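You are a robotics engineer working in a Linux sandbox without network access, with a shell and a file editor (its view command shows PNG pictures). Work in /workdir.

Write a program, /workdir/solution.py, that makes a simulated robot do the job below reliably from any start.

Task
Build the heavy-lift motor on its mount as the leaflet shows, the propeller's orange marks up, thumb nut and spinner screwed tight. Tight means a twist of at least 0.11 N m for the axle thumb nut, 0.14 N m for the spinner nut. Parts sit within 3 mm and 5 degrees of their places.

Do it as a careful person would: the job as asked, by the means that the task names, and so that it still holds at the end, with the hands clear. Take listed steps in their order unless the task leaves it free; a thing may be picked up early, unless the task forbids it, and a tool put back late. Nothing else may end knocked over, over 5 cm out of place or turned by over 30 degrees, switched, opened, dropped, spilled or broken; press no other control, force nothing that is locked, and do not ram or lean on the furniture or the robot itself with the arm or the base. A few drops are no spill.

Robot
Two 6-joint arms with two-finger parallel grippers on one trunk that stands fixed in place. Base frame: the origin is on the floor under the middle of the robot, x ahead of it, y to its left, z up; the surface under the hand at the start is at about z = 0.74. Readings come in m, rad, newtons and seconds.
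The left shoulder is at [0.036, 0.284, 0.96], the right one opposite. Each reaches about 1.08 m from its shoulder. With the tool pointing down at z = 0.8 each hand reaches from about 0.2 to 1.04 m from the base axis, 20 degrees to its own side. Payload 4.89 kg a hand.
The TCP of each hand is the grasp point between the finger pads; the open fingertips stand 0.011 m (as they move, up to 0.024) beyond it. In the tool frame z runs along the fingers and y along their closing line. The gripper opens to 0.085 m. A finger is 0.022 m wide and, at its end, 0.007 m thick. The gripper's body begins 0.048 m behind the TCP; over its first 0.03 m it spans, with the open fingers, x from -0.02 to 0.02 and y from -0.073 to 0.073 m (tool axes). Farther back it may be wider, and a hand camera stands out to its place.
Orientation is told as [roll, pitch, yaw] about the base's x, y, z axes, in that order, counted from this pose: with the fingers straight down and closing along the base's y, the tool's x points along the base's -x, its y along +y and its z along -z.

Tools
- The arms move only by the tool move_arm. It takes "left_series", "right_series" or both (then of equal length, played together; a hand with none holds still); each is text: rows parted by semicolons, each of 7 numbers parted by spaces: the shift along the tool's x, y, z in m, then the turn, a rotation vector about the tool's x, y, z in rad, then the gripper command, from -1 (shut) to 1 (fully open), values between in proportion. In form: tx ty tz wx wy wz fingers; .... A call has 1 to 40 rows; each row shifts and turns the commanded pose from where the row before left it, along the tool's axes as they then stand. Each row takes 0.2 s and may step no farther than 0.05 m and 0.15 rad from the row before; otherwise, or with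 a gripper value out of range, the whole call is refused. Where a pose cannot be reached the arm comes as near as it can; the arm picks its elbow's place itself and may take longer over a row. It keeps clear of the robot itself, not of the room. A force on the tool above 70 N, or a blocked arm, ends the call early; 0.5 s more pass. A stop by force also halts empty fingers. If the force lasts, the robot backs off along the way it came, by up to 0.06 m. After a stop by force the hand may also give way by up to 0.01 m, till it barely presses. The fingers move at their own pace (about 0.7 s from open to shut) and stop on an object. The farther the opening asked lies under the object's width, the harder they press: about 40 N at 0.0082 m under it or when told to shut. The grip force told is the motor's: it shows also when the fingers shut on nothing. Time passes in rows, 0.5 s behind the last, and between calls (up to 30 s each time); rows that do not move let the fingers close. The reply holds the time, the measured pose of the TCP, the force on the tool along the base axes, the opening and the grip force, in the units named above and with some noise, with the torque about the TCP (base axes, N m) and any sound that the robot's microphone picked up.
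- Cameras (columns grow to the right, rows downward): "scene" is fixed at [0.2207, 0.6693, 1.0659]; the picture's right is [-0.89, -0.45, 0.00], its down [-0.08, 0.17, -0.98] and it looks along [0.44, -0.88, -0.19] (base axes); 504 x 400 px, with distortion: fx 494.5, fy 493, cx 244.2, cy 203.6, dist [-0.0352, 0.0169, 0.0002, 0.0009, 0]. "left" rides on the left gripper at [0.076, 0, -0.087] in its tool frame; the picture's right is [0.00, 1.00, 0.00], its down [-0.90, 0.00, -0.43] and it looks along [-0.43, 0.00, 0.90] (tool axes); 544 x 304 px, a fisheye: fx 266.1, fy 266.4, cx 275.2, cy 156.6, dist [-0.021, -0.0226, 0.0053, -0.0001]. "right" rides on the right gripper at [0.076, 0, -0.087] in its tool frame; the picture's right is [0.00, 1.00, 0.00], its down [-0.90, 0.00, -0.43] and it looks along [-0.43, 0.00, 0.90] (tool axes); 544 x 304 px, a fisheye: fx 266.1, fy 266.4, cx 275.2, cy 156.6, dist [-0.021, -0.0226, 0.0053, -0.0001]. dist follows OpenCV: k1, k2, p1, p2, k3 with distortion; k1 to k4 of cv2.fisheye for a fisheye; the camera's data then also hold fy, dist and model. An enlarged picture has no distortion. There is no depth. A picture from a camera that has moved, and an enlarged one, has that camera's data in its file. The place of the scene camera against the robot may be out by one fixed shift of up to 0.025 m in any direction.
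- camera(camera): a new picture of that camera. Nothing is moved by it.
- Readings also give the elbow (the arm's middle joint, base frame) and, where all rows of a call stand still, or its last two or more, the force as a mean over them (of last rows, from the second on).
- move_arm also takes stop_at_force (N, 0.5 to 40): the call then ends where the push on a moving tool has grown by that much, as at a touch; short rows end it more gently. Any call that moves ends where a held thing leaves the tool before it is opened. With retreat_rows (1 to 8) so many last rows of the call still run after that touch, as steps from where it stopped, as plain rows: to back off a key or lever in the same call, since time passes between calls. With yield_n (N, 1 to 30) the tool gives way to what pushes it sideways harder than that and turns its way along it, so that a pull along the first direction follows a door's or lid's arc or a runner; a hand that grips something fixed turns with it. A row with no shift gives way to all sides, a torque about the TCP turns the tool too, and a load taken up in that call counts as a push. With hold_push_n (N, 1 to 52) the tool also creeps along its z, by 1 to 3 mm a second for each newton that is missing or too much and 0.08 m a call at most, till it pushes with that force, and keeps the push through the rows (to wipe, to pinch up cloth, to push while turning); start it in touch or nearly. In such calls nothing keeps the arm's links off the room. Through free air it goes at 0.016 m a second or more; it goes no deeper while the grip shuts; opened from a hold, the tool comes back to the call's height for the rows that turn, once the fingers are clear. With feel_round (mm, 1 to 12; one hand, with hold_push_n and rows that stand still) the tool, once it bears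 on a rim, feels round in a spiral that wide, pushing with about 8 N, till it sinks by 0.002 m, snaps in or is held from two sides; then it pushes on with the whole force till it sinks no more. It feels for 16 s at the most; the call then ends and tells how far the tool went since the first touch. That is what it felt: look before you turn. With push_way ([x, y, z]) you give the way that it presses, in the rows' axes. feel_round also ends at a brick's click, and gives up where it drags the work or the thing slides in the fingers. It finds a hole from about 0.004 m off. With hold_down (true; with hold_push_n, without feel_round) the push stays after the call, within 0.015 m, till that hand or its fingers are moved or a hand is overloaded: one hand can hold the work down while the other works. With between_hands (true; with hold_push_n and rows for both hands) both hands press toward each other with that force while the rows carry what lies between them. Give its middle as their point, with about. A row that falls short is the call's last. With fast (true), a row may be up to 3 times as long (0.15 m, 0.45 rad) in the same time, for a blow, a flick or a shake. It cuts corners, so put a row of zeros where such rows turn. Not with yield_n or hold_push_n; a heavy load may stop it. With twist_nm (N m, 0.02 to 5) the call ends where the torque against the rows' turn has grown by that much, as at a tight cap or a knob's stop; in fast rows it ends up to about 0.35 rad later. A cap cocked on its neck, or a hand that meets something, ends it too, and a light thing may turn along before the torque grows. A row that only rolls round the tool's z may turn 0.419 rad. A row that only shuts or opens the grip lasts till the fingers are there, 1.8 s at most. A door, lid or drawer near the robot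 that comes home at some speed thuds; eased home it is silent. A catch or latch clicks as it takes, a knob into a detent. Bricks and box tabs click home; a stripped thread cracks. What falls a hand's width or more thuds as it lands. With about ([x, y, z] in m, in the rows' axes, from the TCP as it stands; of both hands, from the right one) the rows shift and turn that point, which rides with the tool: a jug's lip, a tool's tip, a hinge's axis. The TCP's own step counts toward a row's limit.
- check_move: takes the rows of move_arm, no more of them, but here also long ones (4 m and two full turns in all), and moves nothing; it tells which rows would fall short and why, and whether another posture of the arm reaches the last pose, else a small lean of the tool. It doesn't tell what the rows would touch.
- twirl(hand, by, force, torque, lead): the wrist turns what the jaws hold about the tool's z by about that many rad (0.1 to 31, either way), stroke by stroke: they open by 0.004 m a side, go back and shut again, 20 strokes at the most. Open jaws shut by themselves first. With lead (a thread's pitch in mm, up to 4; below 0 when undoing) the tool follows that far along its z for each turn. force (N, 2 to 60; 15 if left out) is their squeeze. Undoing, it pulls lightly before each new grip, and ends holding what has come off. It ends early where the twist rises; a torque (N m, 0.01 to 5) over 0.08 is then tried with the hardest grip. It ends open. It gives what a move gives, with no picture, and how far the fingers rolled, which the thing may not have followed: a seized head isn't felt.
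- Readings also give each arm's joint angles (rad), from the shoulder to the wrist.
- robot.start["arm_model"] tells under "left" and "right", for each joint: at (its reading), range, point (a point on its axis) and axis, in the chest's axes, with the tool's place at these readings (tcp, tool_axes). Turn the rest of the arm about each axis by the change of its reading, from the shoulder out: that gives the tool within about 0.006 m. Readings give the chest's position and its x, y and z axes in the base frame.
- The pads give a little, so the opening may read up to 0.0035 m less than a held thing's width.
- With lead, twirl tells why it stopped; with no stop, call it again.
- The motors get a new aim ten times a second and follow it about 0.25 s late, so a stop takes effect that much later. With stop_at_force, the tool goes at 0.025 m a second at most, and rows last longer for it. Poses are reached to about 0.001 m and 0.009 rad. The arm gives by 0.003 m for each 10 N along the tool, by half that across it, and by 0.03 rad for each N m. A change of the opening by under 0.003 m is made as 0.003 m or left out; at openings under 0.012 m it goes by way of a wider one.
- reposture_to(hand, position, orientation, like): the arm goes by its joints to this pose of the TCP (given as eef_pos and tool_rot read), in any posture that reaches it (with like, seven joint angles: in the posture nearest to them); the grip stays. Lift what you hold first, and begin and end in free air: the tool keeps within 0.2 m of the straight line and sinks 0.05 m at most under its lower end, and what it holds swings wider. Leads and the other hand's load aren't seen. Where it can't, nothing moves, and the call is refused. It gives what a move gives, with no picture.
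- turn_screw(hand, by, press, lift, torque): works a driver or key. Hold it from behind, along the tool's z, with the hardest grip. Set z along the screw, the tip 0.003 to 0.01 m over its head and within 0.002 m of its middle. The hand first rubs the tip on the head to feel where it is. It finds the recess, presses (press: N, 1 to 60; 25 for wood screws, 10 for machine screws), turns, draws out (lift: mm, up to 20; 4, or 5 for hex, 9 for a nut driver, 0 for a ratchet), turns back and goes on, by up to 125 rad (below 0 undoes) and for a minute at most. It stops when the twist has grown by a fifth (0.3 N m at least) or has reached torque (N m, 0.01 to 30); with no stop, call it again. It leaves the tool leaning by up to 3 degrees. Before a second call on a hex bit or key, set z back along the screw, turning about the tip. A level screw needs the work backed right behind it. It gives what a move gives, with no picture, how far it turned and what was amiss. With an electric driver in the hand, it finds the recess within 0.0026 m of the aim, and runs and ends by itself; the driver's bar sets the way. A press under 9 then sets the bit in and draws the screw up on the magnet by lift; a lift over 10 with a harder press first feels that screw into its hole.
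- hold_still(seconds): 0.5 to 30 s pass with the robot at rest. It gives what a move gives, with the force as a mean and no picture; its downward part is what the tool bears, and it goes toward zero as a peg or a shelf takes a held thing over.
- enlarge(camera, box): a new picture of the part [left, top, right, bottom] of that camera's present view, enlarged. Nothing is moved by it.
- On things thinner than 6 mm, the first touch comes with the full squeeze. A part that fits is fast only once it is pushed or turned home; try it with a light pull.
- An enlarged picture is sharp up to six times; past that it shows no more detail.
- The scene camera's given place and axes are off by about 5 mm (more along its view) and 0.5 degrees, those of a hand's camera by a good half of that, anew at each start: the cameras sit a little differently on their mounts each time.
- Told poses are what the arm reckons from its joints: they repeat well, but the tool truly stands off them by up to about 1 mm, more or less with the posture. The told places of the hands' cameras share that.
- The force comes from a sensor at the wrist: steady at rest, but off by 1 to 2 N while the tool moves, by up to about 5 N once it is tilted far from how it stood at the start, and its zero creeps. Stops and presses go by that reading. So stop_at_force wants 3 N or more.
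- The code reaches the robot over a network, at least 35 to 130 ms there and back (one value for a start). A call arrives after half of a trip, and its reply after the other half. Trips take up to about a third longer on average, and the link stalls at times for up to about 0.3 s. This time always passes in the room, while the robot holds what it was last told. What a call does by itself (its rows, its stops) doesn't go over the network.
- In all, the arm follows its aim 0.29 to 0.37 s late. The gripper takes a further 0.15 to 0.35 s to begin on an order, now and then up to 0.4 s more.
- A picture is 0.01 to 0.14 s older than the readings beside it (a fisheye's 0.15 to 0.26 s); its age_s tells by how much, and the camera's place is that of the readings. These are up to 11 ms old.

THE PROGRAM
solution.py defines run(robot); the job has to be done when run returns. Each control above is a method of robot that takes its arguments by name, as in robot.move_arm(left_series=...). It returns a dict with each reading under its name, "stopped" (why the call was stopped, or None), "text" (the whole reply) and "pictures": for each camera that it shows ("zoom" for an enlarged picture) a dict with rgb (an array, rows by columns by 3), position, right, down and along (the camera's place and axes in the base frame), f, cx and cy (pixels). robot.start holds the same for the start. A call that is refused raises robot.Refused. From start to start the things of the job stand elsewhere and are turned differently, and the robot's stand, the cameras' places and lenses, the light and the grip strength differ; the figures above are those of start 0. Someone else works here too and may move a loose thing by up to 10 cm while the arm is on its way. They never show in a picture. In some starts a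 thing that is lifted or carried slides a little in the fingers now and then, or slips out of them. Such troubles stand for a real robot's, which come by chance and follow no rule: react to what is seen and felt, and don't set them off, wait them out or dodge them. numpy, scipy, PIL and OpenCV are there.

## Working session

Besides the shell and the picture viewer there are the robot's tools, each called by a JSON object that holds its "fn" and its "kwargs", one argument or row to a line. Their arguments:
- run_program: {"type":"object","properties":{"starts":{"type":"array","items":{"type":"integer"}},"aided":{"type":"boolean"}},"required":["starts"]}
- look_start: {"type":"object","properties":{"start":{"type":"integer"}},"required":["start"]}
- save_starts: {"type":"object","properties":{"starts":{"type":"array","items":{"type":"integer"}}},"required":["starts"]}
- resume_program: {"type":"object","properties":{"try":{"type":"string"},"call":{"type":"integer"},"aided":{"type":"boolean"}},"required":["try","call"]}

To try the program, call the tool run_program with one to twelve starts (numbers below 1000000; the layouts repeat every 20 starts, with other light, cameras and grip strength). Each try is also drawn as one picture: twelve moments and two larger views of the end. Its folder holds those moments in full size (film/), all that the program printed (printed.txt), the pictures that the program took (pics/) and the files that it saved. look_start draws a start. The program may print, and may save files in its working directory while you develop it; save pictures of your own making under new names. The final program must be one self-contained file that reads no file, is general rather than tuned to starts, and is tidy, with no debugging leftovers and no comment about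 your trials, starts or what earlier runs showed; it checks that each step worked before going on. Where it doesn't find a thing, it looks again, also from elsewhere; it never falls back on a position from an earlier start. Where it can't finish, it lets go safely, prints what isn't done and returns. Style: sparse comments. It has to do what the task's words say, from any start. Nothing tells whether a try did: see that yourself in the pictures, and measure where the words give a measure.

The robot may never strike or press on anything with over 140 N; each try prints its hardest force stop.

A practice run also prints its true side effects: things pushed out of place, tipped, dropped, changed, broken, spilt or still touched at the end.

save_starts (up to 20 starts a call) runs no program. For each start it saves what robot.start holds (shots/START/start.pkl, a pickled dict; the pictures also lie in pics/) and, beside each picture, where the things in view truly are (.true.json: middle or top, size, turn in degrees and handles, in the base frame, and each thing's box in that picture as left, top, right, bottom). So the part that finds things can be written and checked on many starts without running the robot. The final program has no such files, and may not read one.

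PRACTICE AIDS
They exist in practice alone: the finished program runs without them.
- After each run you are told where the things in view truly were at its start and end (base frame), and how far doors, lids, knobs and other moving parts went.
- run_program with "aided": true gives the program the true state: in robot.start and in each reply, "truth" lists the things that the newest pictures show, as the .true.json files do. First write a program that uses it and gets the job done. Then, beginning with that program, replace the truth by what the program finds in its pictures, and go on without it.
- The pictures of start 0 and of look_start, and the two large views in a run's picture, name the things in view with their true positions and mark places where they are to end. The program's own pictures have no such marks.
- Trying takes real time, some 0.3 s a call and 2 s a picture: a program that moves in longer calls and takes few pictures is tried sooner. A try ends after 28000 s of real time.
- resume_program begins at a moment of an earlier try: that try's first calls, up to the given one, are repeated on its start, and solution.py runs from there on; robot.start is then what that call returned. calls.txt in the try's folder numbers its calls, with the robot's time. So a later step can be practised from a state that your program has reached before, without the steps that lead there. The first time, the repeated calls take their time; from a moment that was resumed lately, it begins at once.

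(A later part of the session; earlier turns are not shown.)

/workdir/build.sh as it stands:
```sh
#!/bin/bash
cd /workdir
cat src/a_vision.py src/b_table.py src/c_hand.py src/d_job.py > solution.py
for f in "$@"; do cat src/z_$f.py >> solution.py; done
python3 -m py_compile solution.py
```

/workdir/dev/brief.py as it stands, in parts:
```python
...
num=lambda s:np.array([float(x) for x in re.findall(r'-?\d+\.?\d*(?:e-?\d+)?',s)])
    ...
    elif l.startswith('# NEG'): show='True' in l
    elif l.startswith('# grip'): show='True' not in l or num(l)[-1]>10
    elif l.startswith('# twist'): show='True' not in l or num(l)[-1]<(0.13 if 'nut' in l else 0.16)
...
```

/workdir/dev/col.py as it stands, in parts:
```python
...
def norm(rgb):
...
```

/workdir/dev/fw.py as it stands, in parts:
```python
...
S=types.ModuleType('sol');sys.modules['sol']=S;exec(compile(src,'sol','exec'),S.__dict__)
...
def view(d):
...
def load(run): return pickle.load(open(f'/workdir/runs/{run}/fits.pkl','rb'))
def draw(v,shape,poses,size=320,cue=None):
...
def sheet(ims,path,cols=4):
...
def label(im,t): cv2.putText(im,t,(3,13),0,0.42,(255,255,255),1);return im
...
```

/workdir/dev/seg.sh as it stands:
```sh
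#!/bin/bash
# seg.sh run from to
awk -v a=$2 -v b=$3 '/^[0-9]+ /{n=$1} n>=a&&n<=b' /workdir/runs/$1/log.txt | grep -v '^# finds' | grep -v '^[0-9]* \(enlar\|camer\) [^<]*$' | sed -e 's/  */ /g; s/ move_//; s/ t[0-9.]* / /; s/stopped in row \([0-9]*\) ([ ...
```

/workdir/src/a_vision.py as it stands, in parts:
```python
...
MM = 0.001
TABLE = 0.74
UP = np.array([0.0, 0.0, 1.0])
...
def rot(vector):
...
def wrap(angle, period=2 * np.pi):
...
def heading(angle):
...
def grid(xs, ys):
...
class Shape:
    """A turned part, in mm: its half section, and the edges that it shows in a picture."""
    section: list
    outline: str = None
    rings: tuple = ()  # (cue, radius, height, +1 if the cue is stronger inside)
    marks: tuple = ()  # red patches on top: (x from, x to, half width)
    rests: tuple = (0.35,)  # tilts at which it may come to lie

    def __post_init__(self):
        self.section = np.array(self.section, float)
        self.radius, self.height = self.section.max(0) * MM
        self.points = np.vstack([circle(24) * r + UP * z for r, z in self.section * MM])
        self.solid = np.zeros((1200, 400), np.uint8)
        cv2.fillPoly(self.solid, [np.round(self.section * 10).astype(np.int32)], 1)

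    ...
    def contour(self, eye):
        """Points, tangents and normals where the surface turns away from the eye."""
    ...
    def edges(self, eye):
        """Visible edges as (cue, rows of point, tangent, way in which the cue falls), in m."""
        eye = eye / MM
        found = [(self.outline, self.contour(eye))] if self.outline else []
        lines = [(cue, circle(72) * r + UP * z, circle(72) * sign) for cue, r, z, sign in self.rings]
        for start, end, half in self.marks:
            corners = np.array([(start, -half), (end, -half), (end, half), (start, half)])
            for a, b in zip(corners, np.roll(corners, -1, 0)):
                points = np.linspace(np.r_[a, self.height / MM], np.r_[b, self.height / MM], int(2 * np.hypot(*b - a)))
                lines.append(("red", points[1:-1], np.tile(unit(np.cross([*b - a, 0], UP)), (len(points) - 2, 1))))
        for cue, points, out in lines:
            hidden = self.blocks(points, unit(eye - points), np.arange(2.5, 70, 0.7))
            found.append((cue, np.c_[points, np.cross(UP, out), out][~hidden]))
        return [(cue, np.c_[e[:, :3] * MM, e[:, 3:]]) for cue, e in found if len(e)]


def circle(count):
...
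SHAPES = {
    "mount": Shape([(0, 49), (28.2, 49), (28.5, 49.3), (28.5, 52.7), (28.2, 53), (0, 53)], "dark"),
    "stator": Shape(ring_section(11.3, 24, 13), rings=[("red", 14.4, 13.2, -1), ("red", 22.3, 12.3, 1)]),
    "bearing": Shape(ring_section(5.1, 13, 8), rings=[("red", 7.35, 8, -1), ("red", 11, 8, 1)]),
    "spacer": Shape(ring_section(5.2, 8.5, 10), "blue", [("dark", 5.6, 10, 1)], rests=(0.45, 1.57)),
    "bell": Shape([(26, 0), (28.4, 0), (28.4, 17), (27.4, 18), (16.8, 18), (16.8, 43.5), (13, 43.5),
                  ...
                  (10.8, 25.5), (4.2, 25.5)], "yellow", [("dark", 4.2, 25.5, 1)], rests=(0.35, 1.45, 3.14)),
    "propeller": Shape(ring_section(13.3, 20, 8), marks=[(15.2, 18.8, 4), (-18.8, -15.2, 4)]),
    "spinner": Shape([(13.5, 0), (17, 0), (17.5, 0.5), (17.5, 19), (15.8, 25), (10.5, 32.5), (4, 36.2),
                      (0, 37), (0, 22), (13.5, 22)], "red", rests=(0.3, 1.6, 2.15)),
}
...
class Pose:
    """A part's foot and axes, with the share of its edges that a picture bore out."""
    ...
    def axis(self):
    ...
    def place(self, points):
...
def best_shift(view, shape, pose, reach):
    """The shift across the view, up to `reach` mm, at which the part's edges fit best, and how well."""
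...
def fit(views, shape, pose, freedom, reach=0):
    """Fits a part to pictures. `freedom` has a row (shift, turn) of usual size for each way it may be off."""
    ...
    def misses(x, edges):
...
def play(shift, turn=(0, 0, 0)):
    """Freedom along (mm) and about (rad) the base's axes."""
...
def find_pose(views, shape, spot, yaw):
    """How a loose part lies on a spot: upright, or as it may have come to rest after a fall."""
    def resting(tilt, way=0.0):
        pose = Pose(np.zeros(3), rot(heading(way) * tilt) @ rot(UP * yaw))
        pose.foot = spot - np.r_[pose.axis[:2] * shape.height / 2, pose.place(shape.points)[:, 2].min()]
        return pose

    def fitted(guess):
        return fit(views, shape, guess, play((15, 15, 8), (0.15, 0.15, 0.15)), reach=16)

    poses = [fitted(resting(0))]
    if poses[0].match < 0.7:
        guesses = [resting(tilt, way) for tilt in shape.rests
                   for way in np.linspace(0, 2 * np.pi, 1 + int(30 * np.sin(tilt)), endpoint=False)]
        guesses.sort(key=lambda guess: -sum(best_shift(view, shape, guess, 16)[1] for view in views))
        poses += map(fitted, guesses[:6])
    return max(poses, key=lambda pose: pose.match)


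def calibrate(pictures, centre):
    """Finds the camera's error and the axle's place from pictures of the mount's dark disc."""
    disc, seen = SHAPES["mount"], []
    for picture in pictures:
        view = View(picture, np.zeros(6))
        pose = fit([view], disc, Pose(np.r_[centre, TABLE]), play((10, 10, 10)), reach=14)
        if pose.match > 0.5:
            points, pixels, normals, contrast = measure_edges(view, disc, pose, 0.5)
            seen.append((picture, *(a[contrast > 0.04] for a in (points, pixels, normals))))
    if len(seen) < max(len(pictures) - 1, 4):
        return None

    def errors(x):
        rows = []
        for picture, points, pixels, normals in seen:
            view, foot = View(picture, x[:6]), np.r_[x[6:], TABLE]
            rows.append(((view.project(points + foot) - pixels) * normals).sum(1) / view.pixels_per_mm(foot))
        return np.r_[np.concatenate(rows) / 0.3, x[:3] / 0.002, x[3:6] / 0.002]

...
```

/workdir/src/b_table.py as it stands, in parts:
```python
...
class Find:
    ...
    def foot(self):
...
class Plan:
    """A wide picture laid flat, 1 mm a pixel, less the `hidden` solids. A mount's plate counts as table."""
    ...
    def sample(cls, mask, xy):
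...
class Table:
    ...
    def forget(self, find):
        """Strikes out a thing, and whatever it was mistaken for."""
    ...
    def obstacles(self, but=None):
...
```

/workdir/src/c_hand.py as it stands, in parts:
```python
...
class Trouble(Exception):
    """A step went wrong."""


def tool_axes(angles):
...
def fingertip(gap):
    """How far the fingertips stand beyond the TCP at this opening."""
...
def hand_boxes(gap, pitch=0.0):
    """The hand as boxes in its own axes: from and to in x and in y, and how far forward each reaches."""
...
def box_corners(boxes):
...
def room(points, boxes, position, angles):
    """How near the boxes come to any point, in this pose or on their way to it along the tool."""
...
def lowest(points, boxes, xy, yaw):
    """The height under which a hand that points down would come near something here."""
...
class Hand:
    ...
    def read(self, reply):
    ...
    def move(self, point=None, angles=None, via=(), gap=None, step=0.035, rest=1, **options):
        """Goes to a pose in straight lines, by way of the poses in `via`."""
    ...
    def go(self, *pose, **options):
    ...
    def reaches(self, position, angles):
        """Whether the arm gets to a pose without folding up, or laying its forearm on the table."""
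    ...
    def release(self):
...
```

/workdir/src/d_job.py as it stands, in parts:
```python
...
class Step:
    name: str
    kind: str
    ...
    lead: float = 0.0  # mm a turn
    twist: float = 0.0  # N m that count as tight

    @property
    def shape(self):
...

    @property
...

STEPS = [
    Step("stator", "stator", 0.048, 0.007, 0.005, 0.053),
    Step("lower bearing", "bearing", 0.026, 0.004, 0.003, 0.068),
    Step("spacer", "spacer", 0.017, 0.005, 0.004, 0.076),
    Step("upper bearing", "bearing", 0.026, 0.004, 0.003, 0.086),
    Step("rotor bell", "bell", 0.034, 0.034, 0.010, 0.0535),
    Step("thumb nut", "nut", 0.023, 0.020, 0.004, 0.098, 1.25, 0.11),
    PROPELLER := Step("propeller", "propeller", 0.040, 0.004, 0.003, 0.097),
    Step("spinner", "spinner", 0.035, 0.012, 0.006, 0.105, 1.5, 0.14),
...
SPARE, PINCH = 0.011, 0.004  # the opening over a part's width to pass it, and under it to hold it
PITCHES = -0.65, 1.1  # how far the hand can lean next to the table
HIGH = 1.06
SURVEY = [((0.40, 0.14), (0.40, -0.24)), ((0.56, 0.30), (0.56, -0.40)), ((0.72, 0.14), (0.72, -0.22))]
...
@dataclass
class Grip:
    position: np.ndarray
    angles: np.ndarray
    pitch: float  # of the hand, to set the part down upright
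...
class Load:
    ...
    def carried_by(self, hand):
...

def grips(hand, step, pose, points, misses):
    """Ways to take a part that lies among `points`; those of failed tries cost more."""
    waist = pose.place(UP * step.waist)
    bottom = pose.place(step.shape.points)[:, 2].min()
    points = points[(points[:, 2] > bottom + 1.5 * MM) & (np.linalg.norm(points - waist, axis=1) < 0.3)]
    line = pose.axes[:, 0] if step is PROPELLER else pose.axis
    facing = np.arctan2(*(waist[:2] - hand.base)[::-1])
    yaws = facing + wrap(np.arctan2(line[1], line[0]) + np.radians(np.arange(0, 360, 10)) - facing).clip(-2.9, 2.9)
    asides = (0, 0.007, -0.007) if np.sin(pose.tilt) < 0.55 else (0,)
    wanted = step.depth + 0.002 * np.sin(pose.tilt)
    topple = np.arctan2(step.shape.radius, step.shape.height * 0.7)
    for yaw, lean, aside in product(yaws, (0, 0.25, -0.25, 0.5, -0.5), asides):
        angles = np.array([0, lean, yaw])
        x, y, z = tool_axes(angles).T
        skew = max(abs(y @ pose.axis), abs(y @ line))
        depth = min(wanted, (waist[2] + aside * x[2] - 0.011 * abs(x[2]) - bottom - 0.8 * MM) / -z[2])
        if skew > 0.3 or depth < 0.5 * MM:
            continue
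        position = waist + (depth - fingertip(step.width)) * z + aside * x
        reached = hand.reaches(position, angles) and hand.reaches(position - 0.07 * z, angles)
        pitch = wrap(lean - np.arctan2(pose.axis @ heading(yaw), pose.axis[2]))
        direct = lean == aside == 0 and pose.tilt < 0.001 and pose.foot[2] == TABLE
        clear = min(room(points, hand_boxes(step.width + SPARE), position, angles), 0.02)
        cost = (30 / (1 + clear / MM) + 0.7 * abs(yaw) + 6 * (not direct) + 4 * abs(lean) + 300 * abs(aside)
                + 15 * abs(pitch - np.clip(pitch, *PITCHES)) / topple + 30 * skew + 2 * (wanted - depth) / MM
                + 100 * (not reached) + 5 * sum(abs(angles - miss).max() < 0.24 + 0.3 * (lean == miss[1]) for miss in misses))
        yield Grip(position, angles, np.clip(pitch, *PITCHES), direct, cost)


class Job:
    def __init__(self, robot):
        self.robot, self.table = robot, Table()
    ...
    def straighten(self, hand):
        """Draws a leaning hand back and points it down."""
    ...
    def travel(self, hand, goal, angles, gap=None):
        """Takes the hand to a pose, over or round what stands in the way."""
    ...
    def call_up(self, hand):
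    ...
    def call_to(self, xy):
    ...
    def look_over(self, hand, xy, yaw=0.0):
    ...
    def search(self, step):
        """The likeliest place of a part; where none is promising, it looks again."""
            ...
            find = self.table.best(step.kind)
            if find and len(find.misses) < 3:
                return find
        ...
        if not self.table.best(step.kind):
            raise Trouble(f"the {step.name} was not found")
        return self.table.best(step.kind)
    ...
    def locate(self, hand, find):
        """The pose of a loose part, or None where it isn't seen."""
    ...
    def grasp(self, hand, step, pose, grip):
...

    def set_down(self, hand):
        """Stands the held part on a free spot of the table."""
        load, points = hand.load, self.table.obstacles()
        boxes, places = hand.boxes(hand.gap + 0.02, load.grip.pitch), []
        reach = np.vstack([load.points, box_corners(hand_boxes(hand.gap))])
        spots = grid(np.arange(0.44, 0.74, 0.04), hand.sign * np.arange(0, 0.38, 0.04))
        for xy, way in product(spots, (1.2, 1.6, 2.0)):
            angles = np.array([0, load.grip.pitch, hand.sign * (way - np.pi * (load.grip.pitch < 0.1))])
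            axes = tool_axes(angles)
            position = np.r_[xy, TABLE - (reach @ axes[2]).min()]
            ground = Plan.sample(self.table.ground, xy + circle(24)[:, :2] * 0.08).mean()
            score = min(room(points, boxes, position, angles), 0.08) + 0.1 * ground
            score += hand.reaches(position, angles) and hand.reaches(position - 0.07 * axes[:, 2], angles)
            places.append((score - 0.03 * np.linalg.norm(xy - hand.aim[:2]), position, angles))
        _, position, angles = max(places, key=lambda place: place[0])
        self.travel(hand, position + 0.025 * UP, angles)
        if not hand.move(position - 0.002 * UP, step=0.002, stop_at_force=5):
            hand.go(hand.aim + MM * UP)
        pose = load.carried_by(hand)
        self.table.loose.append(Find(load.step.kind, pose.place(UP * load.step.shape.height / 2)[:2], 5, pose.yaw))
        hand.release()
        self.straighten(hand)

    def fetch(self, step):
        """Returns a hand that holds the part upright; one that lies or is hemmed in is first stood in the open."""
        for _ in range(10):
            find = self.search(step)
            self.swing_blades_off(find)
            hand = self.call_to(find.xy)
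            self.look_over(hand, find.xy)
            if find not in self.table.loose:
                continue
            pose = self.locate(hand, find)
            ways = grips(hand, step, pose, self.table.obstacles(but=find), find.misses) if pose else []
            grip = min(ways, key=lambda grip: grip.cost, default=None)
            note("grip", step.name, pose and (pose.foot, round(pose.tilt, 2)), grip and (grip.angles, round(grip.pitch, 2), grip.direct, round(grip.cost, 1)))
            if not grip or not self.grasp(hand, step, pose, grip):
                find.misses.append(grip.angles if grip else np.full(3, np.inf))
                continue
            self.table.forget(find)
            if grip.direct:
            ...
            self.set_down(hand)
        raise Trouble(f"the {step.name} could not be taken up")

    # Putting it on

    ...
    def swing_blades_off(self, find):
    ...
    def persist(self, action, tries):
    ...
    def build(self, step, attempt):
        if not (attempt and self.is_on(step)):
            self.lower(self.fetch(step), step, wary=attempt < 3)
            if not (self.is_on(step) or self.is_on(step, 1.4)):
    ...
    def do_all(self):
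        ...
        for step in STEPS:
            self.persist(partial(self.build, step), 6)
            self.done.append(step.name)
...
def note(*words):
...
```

View /workdir/dev/out.png

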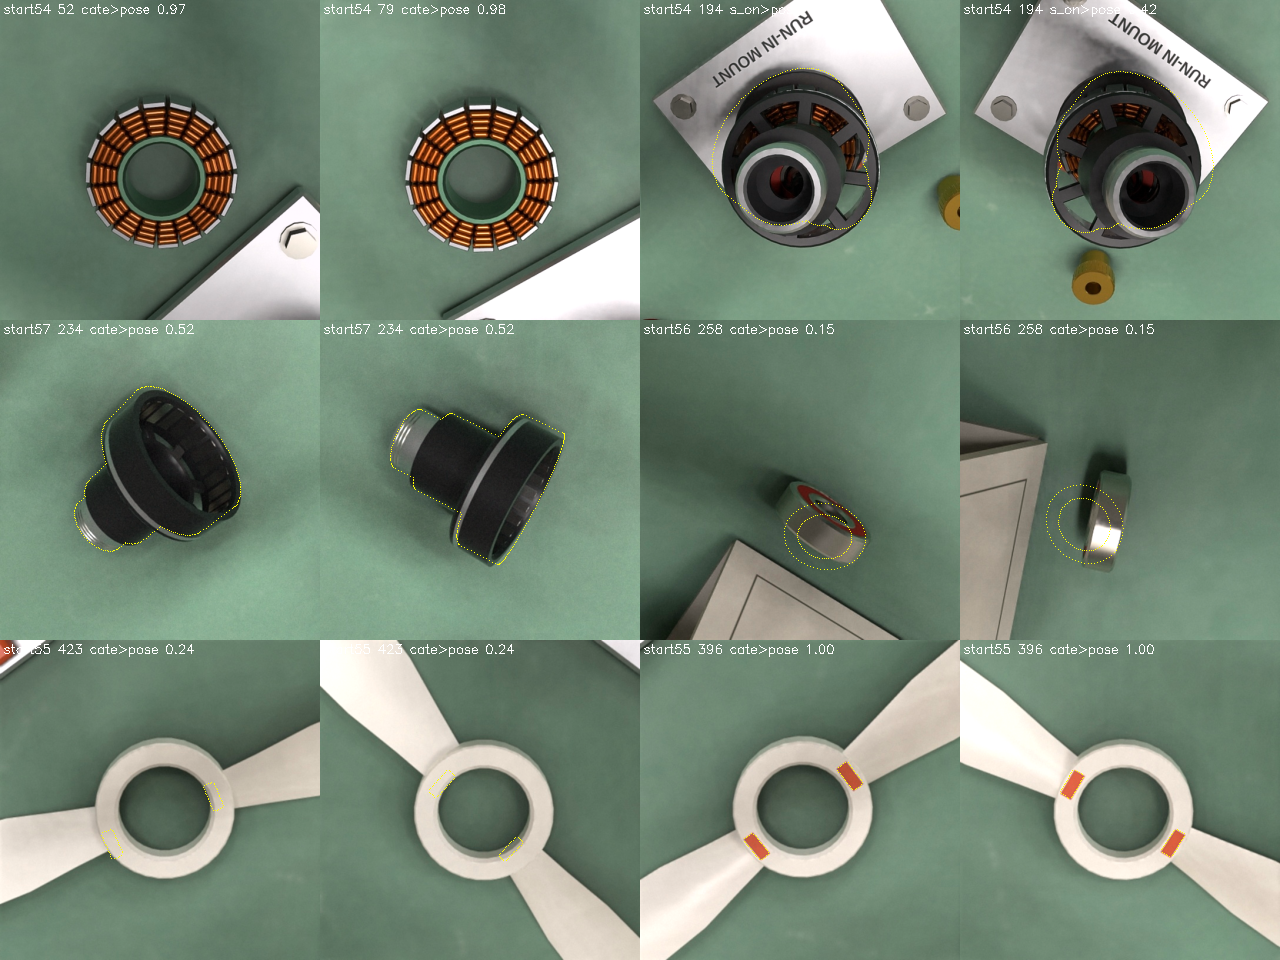

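```bash
cd /workdir && python3 dev/brief.py runs/020_start57/log.txt 140 | sed 's/np\.//g' | sed -n '/ 280:/,$p' | grep -v '# pose' | cut -c1-150; grep -c '' runs/020_start57/log.txt; python3 dev/brief.py runs/020_start58/log.txt 140 | sed 's/np\.//g' | sed -n '/ 478:/,/ 520:/p'| cut -c1-150;  dev/seg.sh 020_start58 478 487
```

```text
 280: 280 move_ r _dropping_lower>lower t554.2 [0.5405,-0.2291,0.913] [-0.007,0.004,-0.004] gap 0.0304 0.0 STOP stopped in row 7 (right hand): DRO
 283: <bell [0.401,-0.239,0.762] z[0.716,0.808] y66.0 tilt 112>
 302: # grip rotor bell (([ 0.4281, -0.2452, 0.7727]), (1.95)) (([ 0. , 0.25 , -0.2265]), (1.1), False, (35.2))
 305: 305 move_ r fetch>grasp t616.9 [0.4096,-0.2407,0.8076] [0.002,0.246,-0.229] gap 0.0449 11.1 STOP stopped in row 10 (right hand): touch
 306: 306 move_ r look_over>straighten t618.1 [0.4199,-0.2434,0.8501] [0.003,0.242,-0.228] gap 0.0456 0.1 STOP stopped in row 3 (right hand): DROP
 311: <bell [0.403,-0.239,0.762] z[0.716,0.808] y66.0 tilt 111>
 319: # grip rotor bell (([ 0.4294, -0.2459, 0.773 ]), (1.94)) (([ 0. , 0.25 , -0.2337]), (1.1), False, (40.0))
 322: 322 move_ r fetch>grasp t663.9 [0.4102,-0.2413,0.8091] [0.005,0.244,-0.236] gap 0.0428 19.8 STOP stopped in row 10 (right hand): touch
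 323: 323 move_ r look_over>straighten t664.9 [0.418,-0.2434,0.8418] [0.004,0.246,-0.237] gap 0.0449 0.1 STOP stopped in row 3 (right hand): DROP
 328: <bell [0.404,-0.239,0.762] z[0.716,0.808] y66.0 tilt 111>
 336: # grip rotor bell (([ 0.4302, -0.2464, 0.7719]), (1.95)) (([ 0. , 0.5 , -0.2422]), (1.1), False, (42.2))
 339: 339 move_ r fetch>grasp t708.7 [0.4259,-0.2453,0.8094] [0.0,0.498,-0.239] gap 0.0452 0.6 STOP stopped in row 10 (right hand): touch
 342: <bell [0.402,-0.239,0.762] z[0.716,0.808] y66.0 tilt 111>
 383: # grip rotor bell (([ 0.4291, -0.2462, 0.7726]), (1.94)) (([ 0. , 0.25 , -0.2424]), (1.1), False, (45.0))
 386: 386 move_ r fetch>grasp t804.6 [0.4101,-0.2417,0.8075] [0.0,0.251,-0.241] gap 0.0449 0.4 STOP stopped in row 10 (right hand): touch
 389: <bell [0.404,-0.24,0.762] z[0.716,0.808] y65.0 tilt 111>
 430: # grip rotor bell (([ 0.4303, -0.2466, 0.772 ]), (1.94)) (([ 0. , 0.5 , -0.2419]), (1.1), False, (47.1))
 433: 433 move_ r fetch>grasp t901.2 [0.4266,-0.246,0.809] [0.0,0.499,-0.246] gap 0.0452 0.7 STOP stopped in row 10 (right hand): touch
 436: <bell [0.403,-0.24,0.762] z[0.716,0.808] y65.0 tilt 111>
 477: # grip rotor bell (([ 0.4294, -0.2471, 0.7712]), (1.95)) (([ 0. , -0.25 , 2.8924]), (-0.65), False, (48.0))
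 481: 481 move_ r fetch>grasp t1004.7 [0.4109,-0.2422,0.8088] [0.0,-0.243,2.895] gap 0.0432 10.9 STOP stopped in row 10 (right hand): touch
 482: 482 move_ r look_over>straighten t1005.7 [0.4171,-0.2441,0.8336] [-0.002,-0.249,2.896] gap 0.0452 0.1 STOP stopped in row 2 (right hand): DR
704
 478: 478 move_ r fetch>set_down t1078.9 [0.7376,-0.2722,0.8041] [0.003,-0.003,-0.551] gap 0.0308 0.0 STOP stopped in row 13 (right hand): DROP
 481: <nut [0.723,-0.241,0.757] z[0.728,0.787] y-56.0 tilt 143>
 502: # pose spinner moved [-5.5 1.7] at [ 0.7342 -0.2426 0.772 ] tilt 142.4 match 0.76
 502: # grip spinner (([ 0.7342, -0.2426, 0.772 ]), (2.49)) (([ 0. , -0.5 , -0.1231]), (1.1), False, (31.9))
 514: <nut [0.675,-0.2,0.758] z[0.733,0.782] y-148.0 tilt 90>
 520: # pose spinner moved [ 2.2 -1.7] at [ 0.6654 -0.1834 0.7565] tilt 88.3 match 0.85
478 r fetch>set_down [0.7376,-0.2722,0.8041] [0.003,-0.003,-0.551] F[2.0,0.0,-0.2] gap 0.0308 0.0 STOP r13 DROP
# TROUBLE the right hand was stopped: r13 DROP
479 r clear>release [0.7375,-0.2725,0.8041] [0.002,-0.003,-0.551] F[2.0,-0.3,-0.1] gap 0.0448 0.0
480 r clear>look_over [0.7372,-0.2725,0.9701] [-0.002,0.002,0.002] F[2.1,-0.7,-0.7] gap 0.0848 0.1
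481 camer r plan>look <nut [0.723,-0.241,0.757] z[0.728,0.787] y-56.0 tilt 143>
482 r clear>park [0.4187,-0.5487,1.0598] [-0.002,0.0,0.0] F[2.3,-0.5,-0.6] gap 0.0848 0.1
483 r is_on>two_views [0.6755,-0.0794,0.9195] [-0.004,0.0,-0.599] F[2.2,-0.9,-0.4] gap 0.0848 0.0
485 r is_on>two_views [0.6746,-0.0802,0.9214] [0.005,-0.003,0.599] F[1.8,-0.5,-0.5] gap 0.0848 0.0
# fit spinner is_on moved [-4.1 -0.9 -4.7] at [ 0.6705 -0.0804 0.8433] tilt 0.5 match 0.09
# is_on spinner match 0.09 tilt 0.008 over -1.7 [-4.069 -0.8434]
# pose spinner moved [-4.7 4. ] at [ 0.6538 -0.0664 0.8583] tilt 90.0 match 0.34
# astray spinner match 0.34 tilt 1.570 bottom 100.8 [-20.8373 13.0247]
487 r turn_blades>blade_yaw [0.6745,-0.0795,0.9695] [0.005,-0.004,0.0] F[2.0,-0.8,-0.9] gap 0.0848 0.0
```

```bash
cd /workdir && python3 - <<'E'
p='src/a_vision.py';s=open(p).read()
s=s.replace('''        found = [(self.outline, self.contour(eye))] if self.outline else []
''','''        outline = self.outline or eye[2] < 0.6 * np.linalg.norm(eye) and "red"
        found = [(outline, self.contour(eye))] if outline else []
''')
s=s.replace('''    outline: str = None
''','''    outline: str = None  # the outline's cue; without one, it counts only where the top is turned away
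''')
s=s.replace("    rests: tuple = (0.35,)  #","    rests: tuple = (0.35, 1.57)  #")
s=s.replace("(-18.8, -15.2, 4)]),","(-18.8, -15.2, 4)], rests=(0.35, 3.14)),")
s=s.replace("rests=(0.3, 1.6, 2.15)","rests=(0.3, 1.6, 2.15, 2.5)")
open(p,'w').write(s)
E
cat > dev/t_pose.py <<'E'
"""re-run find_pose on stored locate views: t_pose.py run kind from [count]"""
import sys;sys.path.insert(0,'dev')
from fw import *
ims=[]
for a in sys.argv[1:]:
    run,kind,n0,c=a.split(':')
    for f in [f for f in load(run) if f['kind']==kind and f['n']>=int(n0) and 'locate>pose' in f['who']][:int(c)]:
        vs=[view(d) for d in f['views']];p=S.find_pose(vs,S.SHAPES[kind],f['spot'],f['yaw'])
        print(run,f['n'],p.place(S.UP*S.SHAPES[kind].height/2),'tilt %.0f head %.0f yaw %.0f match %.2f'%(np.degrees(p.tilt),np.degrees(np.arctan2(p.axis[1],p.axis[0])),np.degrees(p.yaw),p.match),[(t['centre'],t['yaw'],t['tilt']) for t in f['truth'] if np.linalg.norm(t['centre'][:2]-f['spot'][:2])<0.03])
        ims+=[label(draw(v,S.SHAPES[kind],[p],240),f"{f['n']} {p.match:.2f}") for v in vs]
sheet(ims,'dev/out.png',6)
E
python3 dev/t_pose.py 020_start56:bearing:258:6 020_start55:propeller:423:2 020_start59:propeller:376:2 020_start61:propeller:338:2
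```

```text
020_start56 258 [ 0.8775 -0.1392  0.753 ] tilt 90 head -180 yaw 89 match 0.72 [([0.878, -0.139, 0.753], -90.0, 90)]
020_start56 264 [ 0.8777 -0.139   0.7517] tilt 90 head -179 yaw -87 match 0.69 [([0.878, -0.139, 0.753], -90.0, 90)]
020_start56 308 [ 0.8775 -0.1391  0.7532] tilt 91 head -180 yaw 97 match 0.81 [([0.878, -0.139, 0.753], -90.0, 90)]
020_start56 352 [ 0.8775 -0.139   0.7518] tilt 90 head -180 yaw -88 match 0.71 [([0.878, -0.139, 0.753], -90.0, 90)]
020_start56 396 [ 0.8776 -0.1393  0.7522] tilt 89 head -180 yaw 87 match 0.67 [([0.878, -0.139, 0.753], -90.0, 90)]
020_start56 440 [ 0.8775 -0.1391  0.7526] tilt 90 head -180 yaw -96 match 0.81 [([0.878, -0.139, 0.753], -90.0, 90)]
020_start55 423 [0.7257 0.0883 0.7447] tilt 179 head 16 yaw -78 match 0.85 [([0.726, 0.088, 0.744], -106.0, 180)]
020_start55 429 [0.7259 0.0881 0.7446] tilt 178 head 67 yaw -72 match 0.85 [([0.726, 0.088, 0.744], -106.0, 180)]
020_start59 376 [ 0.6982 -0.064   0.7454] tilt 178 head 103 yaw -28 match 0.83 [([0.699, -0.064, 0.744], 29.0, 180)]
020_start59 382 [ 0.6981 -0.0638  0.7444] tilt 178 head 101 yaw -30 match 0.84 [([0.699, -0.064, 0.744], 29.0, 180)]
020_start61 338 [ 0.6097 -0.2678  0.7453] tilt 179 head 14 yaw -6 match 0.86 [([0.611, -0.268, 0.744], -175.0, 180)]
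020_start61 344 [ 0.6095 -0.2682  0.7456] tilt 179 head 86 yaw -3 match 0.81 [([0.611, -0.268, 0.744], -175.0, 180)]
```

```bash
cd /workdir && python3 - <<'E'
p='src/a_vision.py';s=open(p).read()
s=s.replace("rot(heading(way) * tilt) @ rot(UP * yaw))","rot(UP * yaw) @ rot(heading(way) * tilt))")
open(p,'w').write(s)
E
cat > /tmp/t.py <<'E'
import sys;sys.path.insert(0,'dev')
from fw import *
sh=S.SHAPES['bell'];ims=[]
for f in [f for f in load('020_start54') if f['kind']=='bell' and 'is_on>pose' in f['who']][:1]:
    vs=[view(d) for d in f['views']]
    for way in np.arange(0,6.28,0.63):
        ax=S.rot(S.heading(way)*0.31);g=S.Pose(np.array([0.669,-0.079,0.842])-ax[:,2]*0.0285,ax)
        sc=sum(S.best_shift(v,sh,g,16)[1] for v in vs)
        p=S.fit(vs,sh,g,S.play((15,15,8),(0.15,0.15,0.15)),reach=16);print('%.2f score %.4f'%(way,sc),p.place(S.UP*0.0285),'%.0f %.2f'%(np.degrees(p.tilt),p.match))
        ims.append((p.match,[draw(v,sh,[p],300) for v in vs]))
P=pickle.load(open('runs/020_start54/plans.pkl','rb'))
g=np.zeros(S.Plan.SIZE,bool)
for d in P[:6]+P[-12:]: g|=S.Plan(view(d),d['hidden']).bare
xs,ys=np.nonzero(g);print(S.Plan.CORNER+np.array([[xs.min(),ys.min()],[xs.max(),ys.max()]])*.001)
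im=np.zeros((300,300,3),np.uint8);im[:197]=cv2.resize(np.uint8(g)[::-1,::-1]*255,(300,197))[...,None]
sheet(max(ims,key=lambda a:a[0])[1]+[im],'dev/out.png',3)
E
python3 /tmp/t.py
```

```text
0.00 score 0.0301 [ 0.6734 -0.0882  0.8475] 19 0.25
0.63 score 0.0326 [ 0.6766 -0.0866  0.8377] 16 0.30
1.26 score 0.0318 [ 0.679  -0.0828  0.8381] 19 0.24
1.89 score 0.0332 [ 0.6769 -0.0805  0.8369] 24 0.28
2.52 score 0.0322 [ 0.6717 -0.0739  0.8409] 20 0.25
3.15 score 0.0335 [ 0.6655 -0.0882  0.8402] 16 0.26
3.78 score 0.0362 [ 0.6709 -0.0778  0.8444] 16 0.43
4.41 score 0.0355 [ 0.6697 -0.081   0.8433] 17 0.72
5.04 score 0.0380 [ 0.6694 -0.0812  0.8436] 17 0.64
5.67 score 0.0321 [ 0.6703 -0.0873  0.8487] 18 0.17
[[ 0.26  -0.65 ]
 [ 1.079  0.599]]
```

View /workdir/dev/out.png

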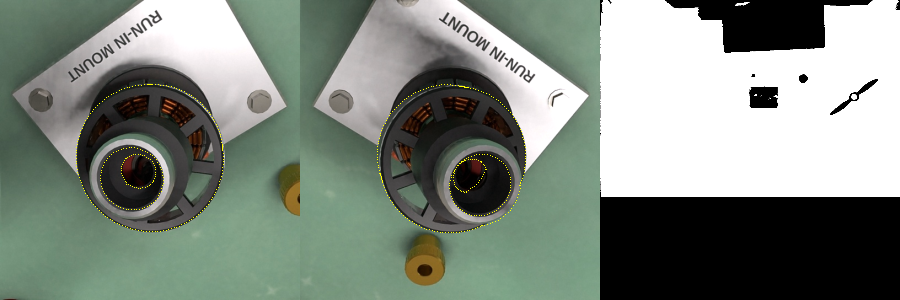

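```bash
cd /workdir && python3 - <<'E'
p='src/a_vision.py';s=open(p).read()
a=s.index("    poses = [fitted(resting(0))]");b=s.index("def calibrate(")
s=s[:a]+'''    poses = [fitted(resting(0))]
    if poses[0].match > 0.7:
        return poses[0]
    for tilt in shape.rests:
        guesses = [resting(tilt, way) for way in np.linspace(0, 2 * np.pi, 1 + int(30 * np.sin(tilt)), endpoint=False)]
        guesses.sort(key=lambda guess: -sum(best_shift(view, shape, guess, 16)[1] for view in views))
        poses += map(fitted, guesses[:3])
    poses.append(fitted(max(poses, key=lambda pose: pose.match)))
    return max(poses, key=lambda pose: pose.match)


'''+s[b:]
open(p,'w').write(s)

p='src/c_hand.py';s=open(p).read()
s=s.replace('''    """A step went wrong."""
''','''    """A step went wrong, and may be tried again."""


class DeadEnd(Exception):
    """A step can't be done."""
''')
open(p,'w').write(s)

p='src/d_job.py';s=open(p).read()
s=s.replace('''    twist: float = 0.0  # N m that count as tight
''','''    twist: float = 0.0  # N m that count as tight
    pitches: tuple = (-0.65, 1.1)  # how far the hand can lean when it sets the part on the table
''')
s=s.replace('''PROPELLER := Step("propeller", "propeller", 0.040, 0.004, 0.003, 0.097),''','''PROPELLER := Step("propeller", "propeller", 0.040, 0.004, 0.003, 0.097, pitches=(-0.65, 1.5)),''')
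s=s.replace('''PITCHES = -0.65, 1.1  # how far the hand can lean next to the table
''','')
s=s.replace('''class Grip:
''','''class Grip:
    hand: Hand
''')
a=s.index("def grips(");b=s.index("class Job:")
s=s[:a]+'''def grips(hand, step, pose, points, misses):
    """Ways to take a part that lies among `points`; those of failed tries cost more."""
    waist, own, boxes = pose.place(UP * step.waist), pose.place(step.shape.points), hand_boxes(step.width + SPARE)
    bottom = own[:, 2].min()
    points = points[(points[:, 2] > bottom + 1.5 * MM) & (np.linalg.norm(points - waist, axis=1) < 0.3)]
    line = pose.axes[:, 0] if step is PROPELLER else pose.axis
    facing = np.arctan2(*(waist[:2] - hand.base)[::-1])
    yaws = facing + wrap(np.arctan2(line[1], line[0]) + np.radians(np.arange(0, 360, 10)) - facing).clip(-2.9, 2.9)
    wanted = step.depth + 0.002 * np.sin(pose.tilt)
    topple = min(np.arctan2(step.shape.radius, step.shape.height * 0.7), 0.7)
    for yaw, lean, aside in product(yaws, (0, 0.25, -0.25, 0.5, -0.5), (0, 0.007, -0.007)):
        angles = np.array([0, lean, yaw])
        x, y, z = tool_axes(angles).T
        skew = max(abs(y @ pose.axis), abs(y @ line))
        depth = min(wanted, (waist[2] + aside * x[2] - 0.011 * abs(x[2]) - bottom - 0.8 * MM) / -z[2])
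        position = waist + (depth - fingertip(step.width)) * z + aside * x
        if skew > 0.3 or depth < 0.5 * MM or room(own, boxes[:2], position, angles) < 2 * MM:
            continue
        reached = hand.reaches(position, angles) and hand.reaches(position - 0.07 * z, angles)
        needed = wrap(lean - np.arctan2(pose.axis @ heading(yaw), pose.axis[2]))
        pitch = np.clip(needed, *step.pitches)
        direct = lean == aside == 0 and pose.tilt < 0.001 and pose.foot[2] == TABLE
        clear = min(room(points, boxes, position, angles), 0.02)
        failed = sum(abs(angles - miss).max() < 0.24 + 0.3 * (lean == miss[1]) for miss in misses)
        cost = (30 / (1 + clear / MM) + 0.7 * abs(yaw) + 4 * abs(lean) + 300 * abs(aside) + 30 * skew
                + 15 * abs(needed - pitch) / topple + 2 * (wanted - depth) / MM
                + 6 * (not direct) + 100 * (not reached) + 5 * failed)
        yield Grip(hand, position, angles, pitch, direct, cost)


'''+s[b:]
s=s.replace('''            if find and len(find.misses) < 3:''','''            if find and len(find.misses) != 3:''')
s=s.replace('''raise Trouble(f"the {step.name} was not found")''','''raise DeadEnd(f"the {step.name} was not found")''')
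s=s.replace('''raise Trouble(f"the {step.name} could not be taken up")''','''raise DeadEnd(f"the {step.name} could not be taken up")''')
a=s.index("    def set_down(");b=s.index("    # Putting it on")
s=s[:a]+'''    def set_down(self, hand):
        """Stands the held part on a free spot; a propeller with its marks down is stood on a tip, to topple over."""
        load, points = hand.load, self.table.obstacles()
        boxes, places = hand.boxes(hand.gap + 0.02, load.grip.pitch), []
        reach = np.vstack([load.points, box_corners(hand_boxes(hand.gap))])
        back = 0.1 if load.grip.pitch > 1.2 else 0.0
        spots = grid(np.arange(0.44, 0.74, 0.04), hand.sign * np.arange(-0.12, 0.38, 0.04))
        for xy, way in product(spots, (0.9, 1.2, 1.6, 2.0)):
            angles = np.array([0, load.grip.pitch, hand.sign * (way - np.pi * (load.grip.pitch < 0.1))])
            axes = tool_axes(angles)
            position = np.r_[xy, TABLE - (reach @ axes[2]).min()]
            ground = Plan.sample(self.table.ground, xy + circle(24)[:, :2] * 0.08).mean()
            score = min(room(points, boxes, position, angles), 0.08) + 0.1 * ground
            score += all(hand.reaches(position - out * axes[:, 2], angles) for out in (0, back + 0.07))
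            places.append((score - 0.03 * np.linalg.norm(xy - hand.aim[:2]), position, angles))
        _, position, angles = max(places, key=lambda place: place[0])
        self.travel(hand, position + 0.025 * UP, angles)
        if not hand.move(position - 0.002 * UP, step=0.002, stop_at_force=5):
            hand.go(hand.aim + MM * UP)
        pose = load.carried_by(hand)
        self.table.loose.append(Find(load.step.kind, pose.place(UP * load.step.shape.height / 2)[:2], 5, pose.yaw))
        hand.release()
        hand.move(hand.aim - back * hand.axes[:, 2], step=0.008)
        self.straighten(hand)

    def fetch(self, step):
        """Returns a hand that holds the part upright; one that lies or is hemmed in is first stood in the open."""
        for _ in range(10):
            find = self.search(step)
            self.swing_blades_off(find)
            near = self.call_to(find.xy)
            self.look_over(near, find.xy)
            if find not in self.table.loose:
                continue
            pose, points = self.locate(near, find), self.table.obstacles(but=find)
            ways = [grip for hand in self.hands if pose for grip in grips(hand, step, pose, points, find.misses)]
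            grip = min(ways, key=lambda grip: grip.cost + 8 * (grip.hand is not near), default=None)
            note("grip", step.name, pose and round(pose.tilt, 2), grip and (grip.hand is near, grip.angles.round(2), round(grip.pitch, 2), grip.direct, round(grip.cost, 1)))
            find.misses.append(grip.angles if grip else np.full(3, np.inf))
            if grip and self.grasp(self.call_up(grip.hand), step, pose, grip):
                self.table.forget(find)
                if grip.direct:
                    return grip.hand
                self.set_down(grip.hand)
        raise DeadEnd(f"the {step.name} could not be taken up")

'''+s[b:]
s=s.replace("wary=attempt < 3","wary=attempt < 5").replace("partial(self.build, step), 6)","partial(self.build, step), 10)")
open(p,'w').write(s)
p='dev/brief.py';s=open(p).read()
s=s.replace("show='True' not in l or num(l)[-1]>10","show='False' in l or 'None' in l or num(l)[-1]>10").replace("l[:W])","l.replace('np.','')[:W])")
open(p,'w').write(s)
E
cat > /tmp/t.py <<'E'
import sys,time;sys.path.insert(0,'dev')
from fw import *
for f in [f for f in load('020_start54') if f['kind']=='bell' and 'is_on>pose' in f['who']][:4]:
    vs=[view(d) for d in f['views']];t=time.time()
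    p=S.find_pose(vs,S.SHAPES['bell'],f['spot'],0);print(p.place(S.UP*0.0285),'%.0f %.2f'%(np.degrees(p.tilt),p.match),round(time.time()-t,1))
for run in ('020_start57','020_start58','020_start52','020_start60','018_start25','018_start28'):
  for f in [f for f in load(run) if 'is_on>pose' in f['who']][:7]:
    vs=[view(d) for d in f['views']];sh=S.SHAPES[f['kind']]
    p=S.find_pose(vs,sh,f['spot'],f['yaw']);print(f['kind'][:4],'%.2f/%+.0f'%(p.match,(p.place(sh.points)[:,2].min()-f['spot'][2]+0.008)*1000),end='; ')
E
python3 /tmp/t.py; python3 dev/t_pose.py 020_start57:bell:234:1 020_start55:propeller:423:1
```

```text
[ 0.6746 -0.0818  0.8264] 2 0.37 4.9
[ 0.6696 -0.0726  0.8209] 114 0.42 4.9
[ 0.6696 -0.0726  0.8214] 114 0.43 4.6
[ 0.6745 -0.0817  0.8259] 2 0.38 4.5
stat 0.23/+15; bell 0.47/-36; bell 0.46/-26; bell 0.43/-25; bell 0.39/-6; bell 0.52/-22; stat 0.25/+15; spac 0.43/+0; bell 0.30/-2; nut 0.25/-3; nut 0.17/-15; nut 0.21/+5; prop 0.34/+5; spac 0.42/-4; bell 0.41/-6; nut 0.25/-3; prop 0.41/-7; spin 0.29/-19; bell 0.51/-41; nut 0.23/+11; prop 0.37/+3; spin 0.36/-22; bear 0.46/-10; bear 0.43/-10; bear 0.45/-10; bell 0.36/-20; stat 0.26/+3; spin 0.35/-20; 020_start57 234 [ 0.6104 -0.2462  0.7614] tilt 112 head -80 yaw 17 match 0.79 [([0.609, -0.246, 0.762], 89.0, 112)]
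020_start55 423 [0.7257 0.0883 0.7447] tilt 179 head 13 yaw 70 match 0.84 [([0.726, 0.088, 0.744], -106.0, 180)]
```

```bash
cd /workdir && cat > /tmp/t.py <<'E'
import sys,time;sys.path.insert(0,'dev')
from fw import *
sh=S.SHAPES['bell']
for rests,h in (((0.25,1.95),0.005),((0.3,1.95),0.0),((0.3,1.95),0.004)):
  sh.rests=rests
  for f in [f for f in load('020_start54') if f['kind']=='bell' and 'is_on>pose' in f['who']][:2]:
    vs=[view(d) for d in f['views']]
    p=S.find_pose(vs,sh,f['spot']+[0,0,h],0);print(rests,h,p.place(S.UP*0.0285),'%.0f %.2f'%(np.degrees(p.tilt),p.match))
E
python3 /tmp/t.py
cat > src/z_juggle.py <<'E'


# practice only: lets parts fall and takes them up again, without building
def _let_fall(self, hand, step, rng):
    share = max(rng.uniform(-0.8, 0.7), 0)
    goal = np.r_[hand.aim[:2] + share * (hand.axle - hand.aim[:2]), 0]
    goal[2] = max(lowest(self.table.obstacles(), hand.boxes(), goal[:2], hand.aim_angles[2]) + 0.04 * (step is PROPELLER), rng.uniform(0.85, 0.92))
    self.travel(hand, goal, hand.aim_angles)
    angles = hand.aim_angles
    big = 0.6 if step.kind in ("bearing", "stator", "propeller") else 0.35
    hand.go(angles=angles + [rng.uniform(-big, big), rng.uniform(-0.35, 0.35), 0])
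    hand.move(gap=hand.gap + 0.02, rest=5)
    hand.go(angles=angles)
    note("INJECT", step.name, "share %.2f" % share, goal)


def _juggle(self):
    rng = np.random.default_rng(int(self.robot.start["pictures"]["left"]["rgb"].sum()))
    self.persist(self.prepare, 3)
    for index, count in ((4, 2), (6, 3), (0, 2), (1, 2), (5, 1), (7, 1), (2, 1)):
        step = STEPS[index]
        try:
            for k in range(count + 1):
                self.clear()
                hand = self.persist(lambda _: self.fetch(step), 6)
                if k < count:
                    _let_fall(self, hand, step, rng)
        except Exception as e:
            note("FAILED", step.name, repr(e))
            print("FAILED", step.name, repr(e)[:80])


Job.do_all = _juggle
E
./build.sh dbg juggle
```

```text
(0.25, 1.95) 0.005 [ 0.6751 -0.0821  0.8201] 1 0.40
(0.25, 1.95) 0.005 [ 0.6748 -0.0811  0.8254] 2 0.38
(0.3, 1.95) 0.0 [ 0.6746 -0.0818  0.8264] 2 0.37
(0.3, 1.95) 0.0 [ 0.6696 -0.0726  0.8209] 114 0.42
(0.3, 1.95) 0.004 [ 0.6747 -0.0817  0.826 ] 2 0.37
(0.3, 1.95) 0.004 [ 0.675  -0.0811  0.8251] 2 0.38
```

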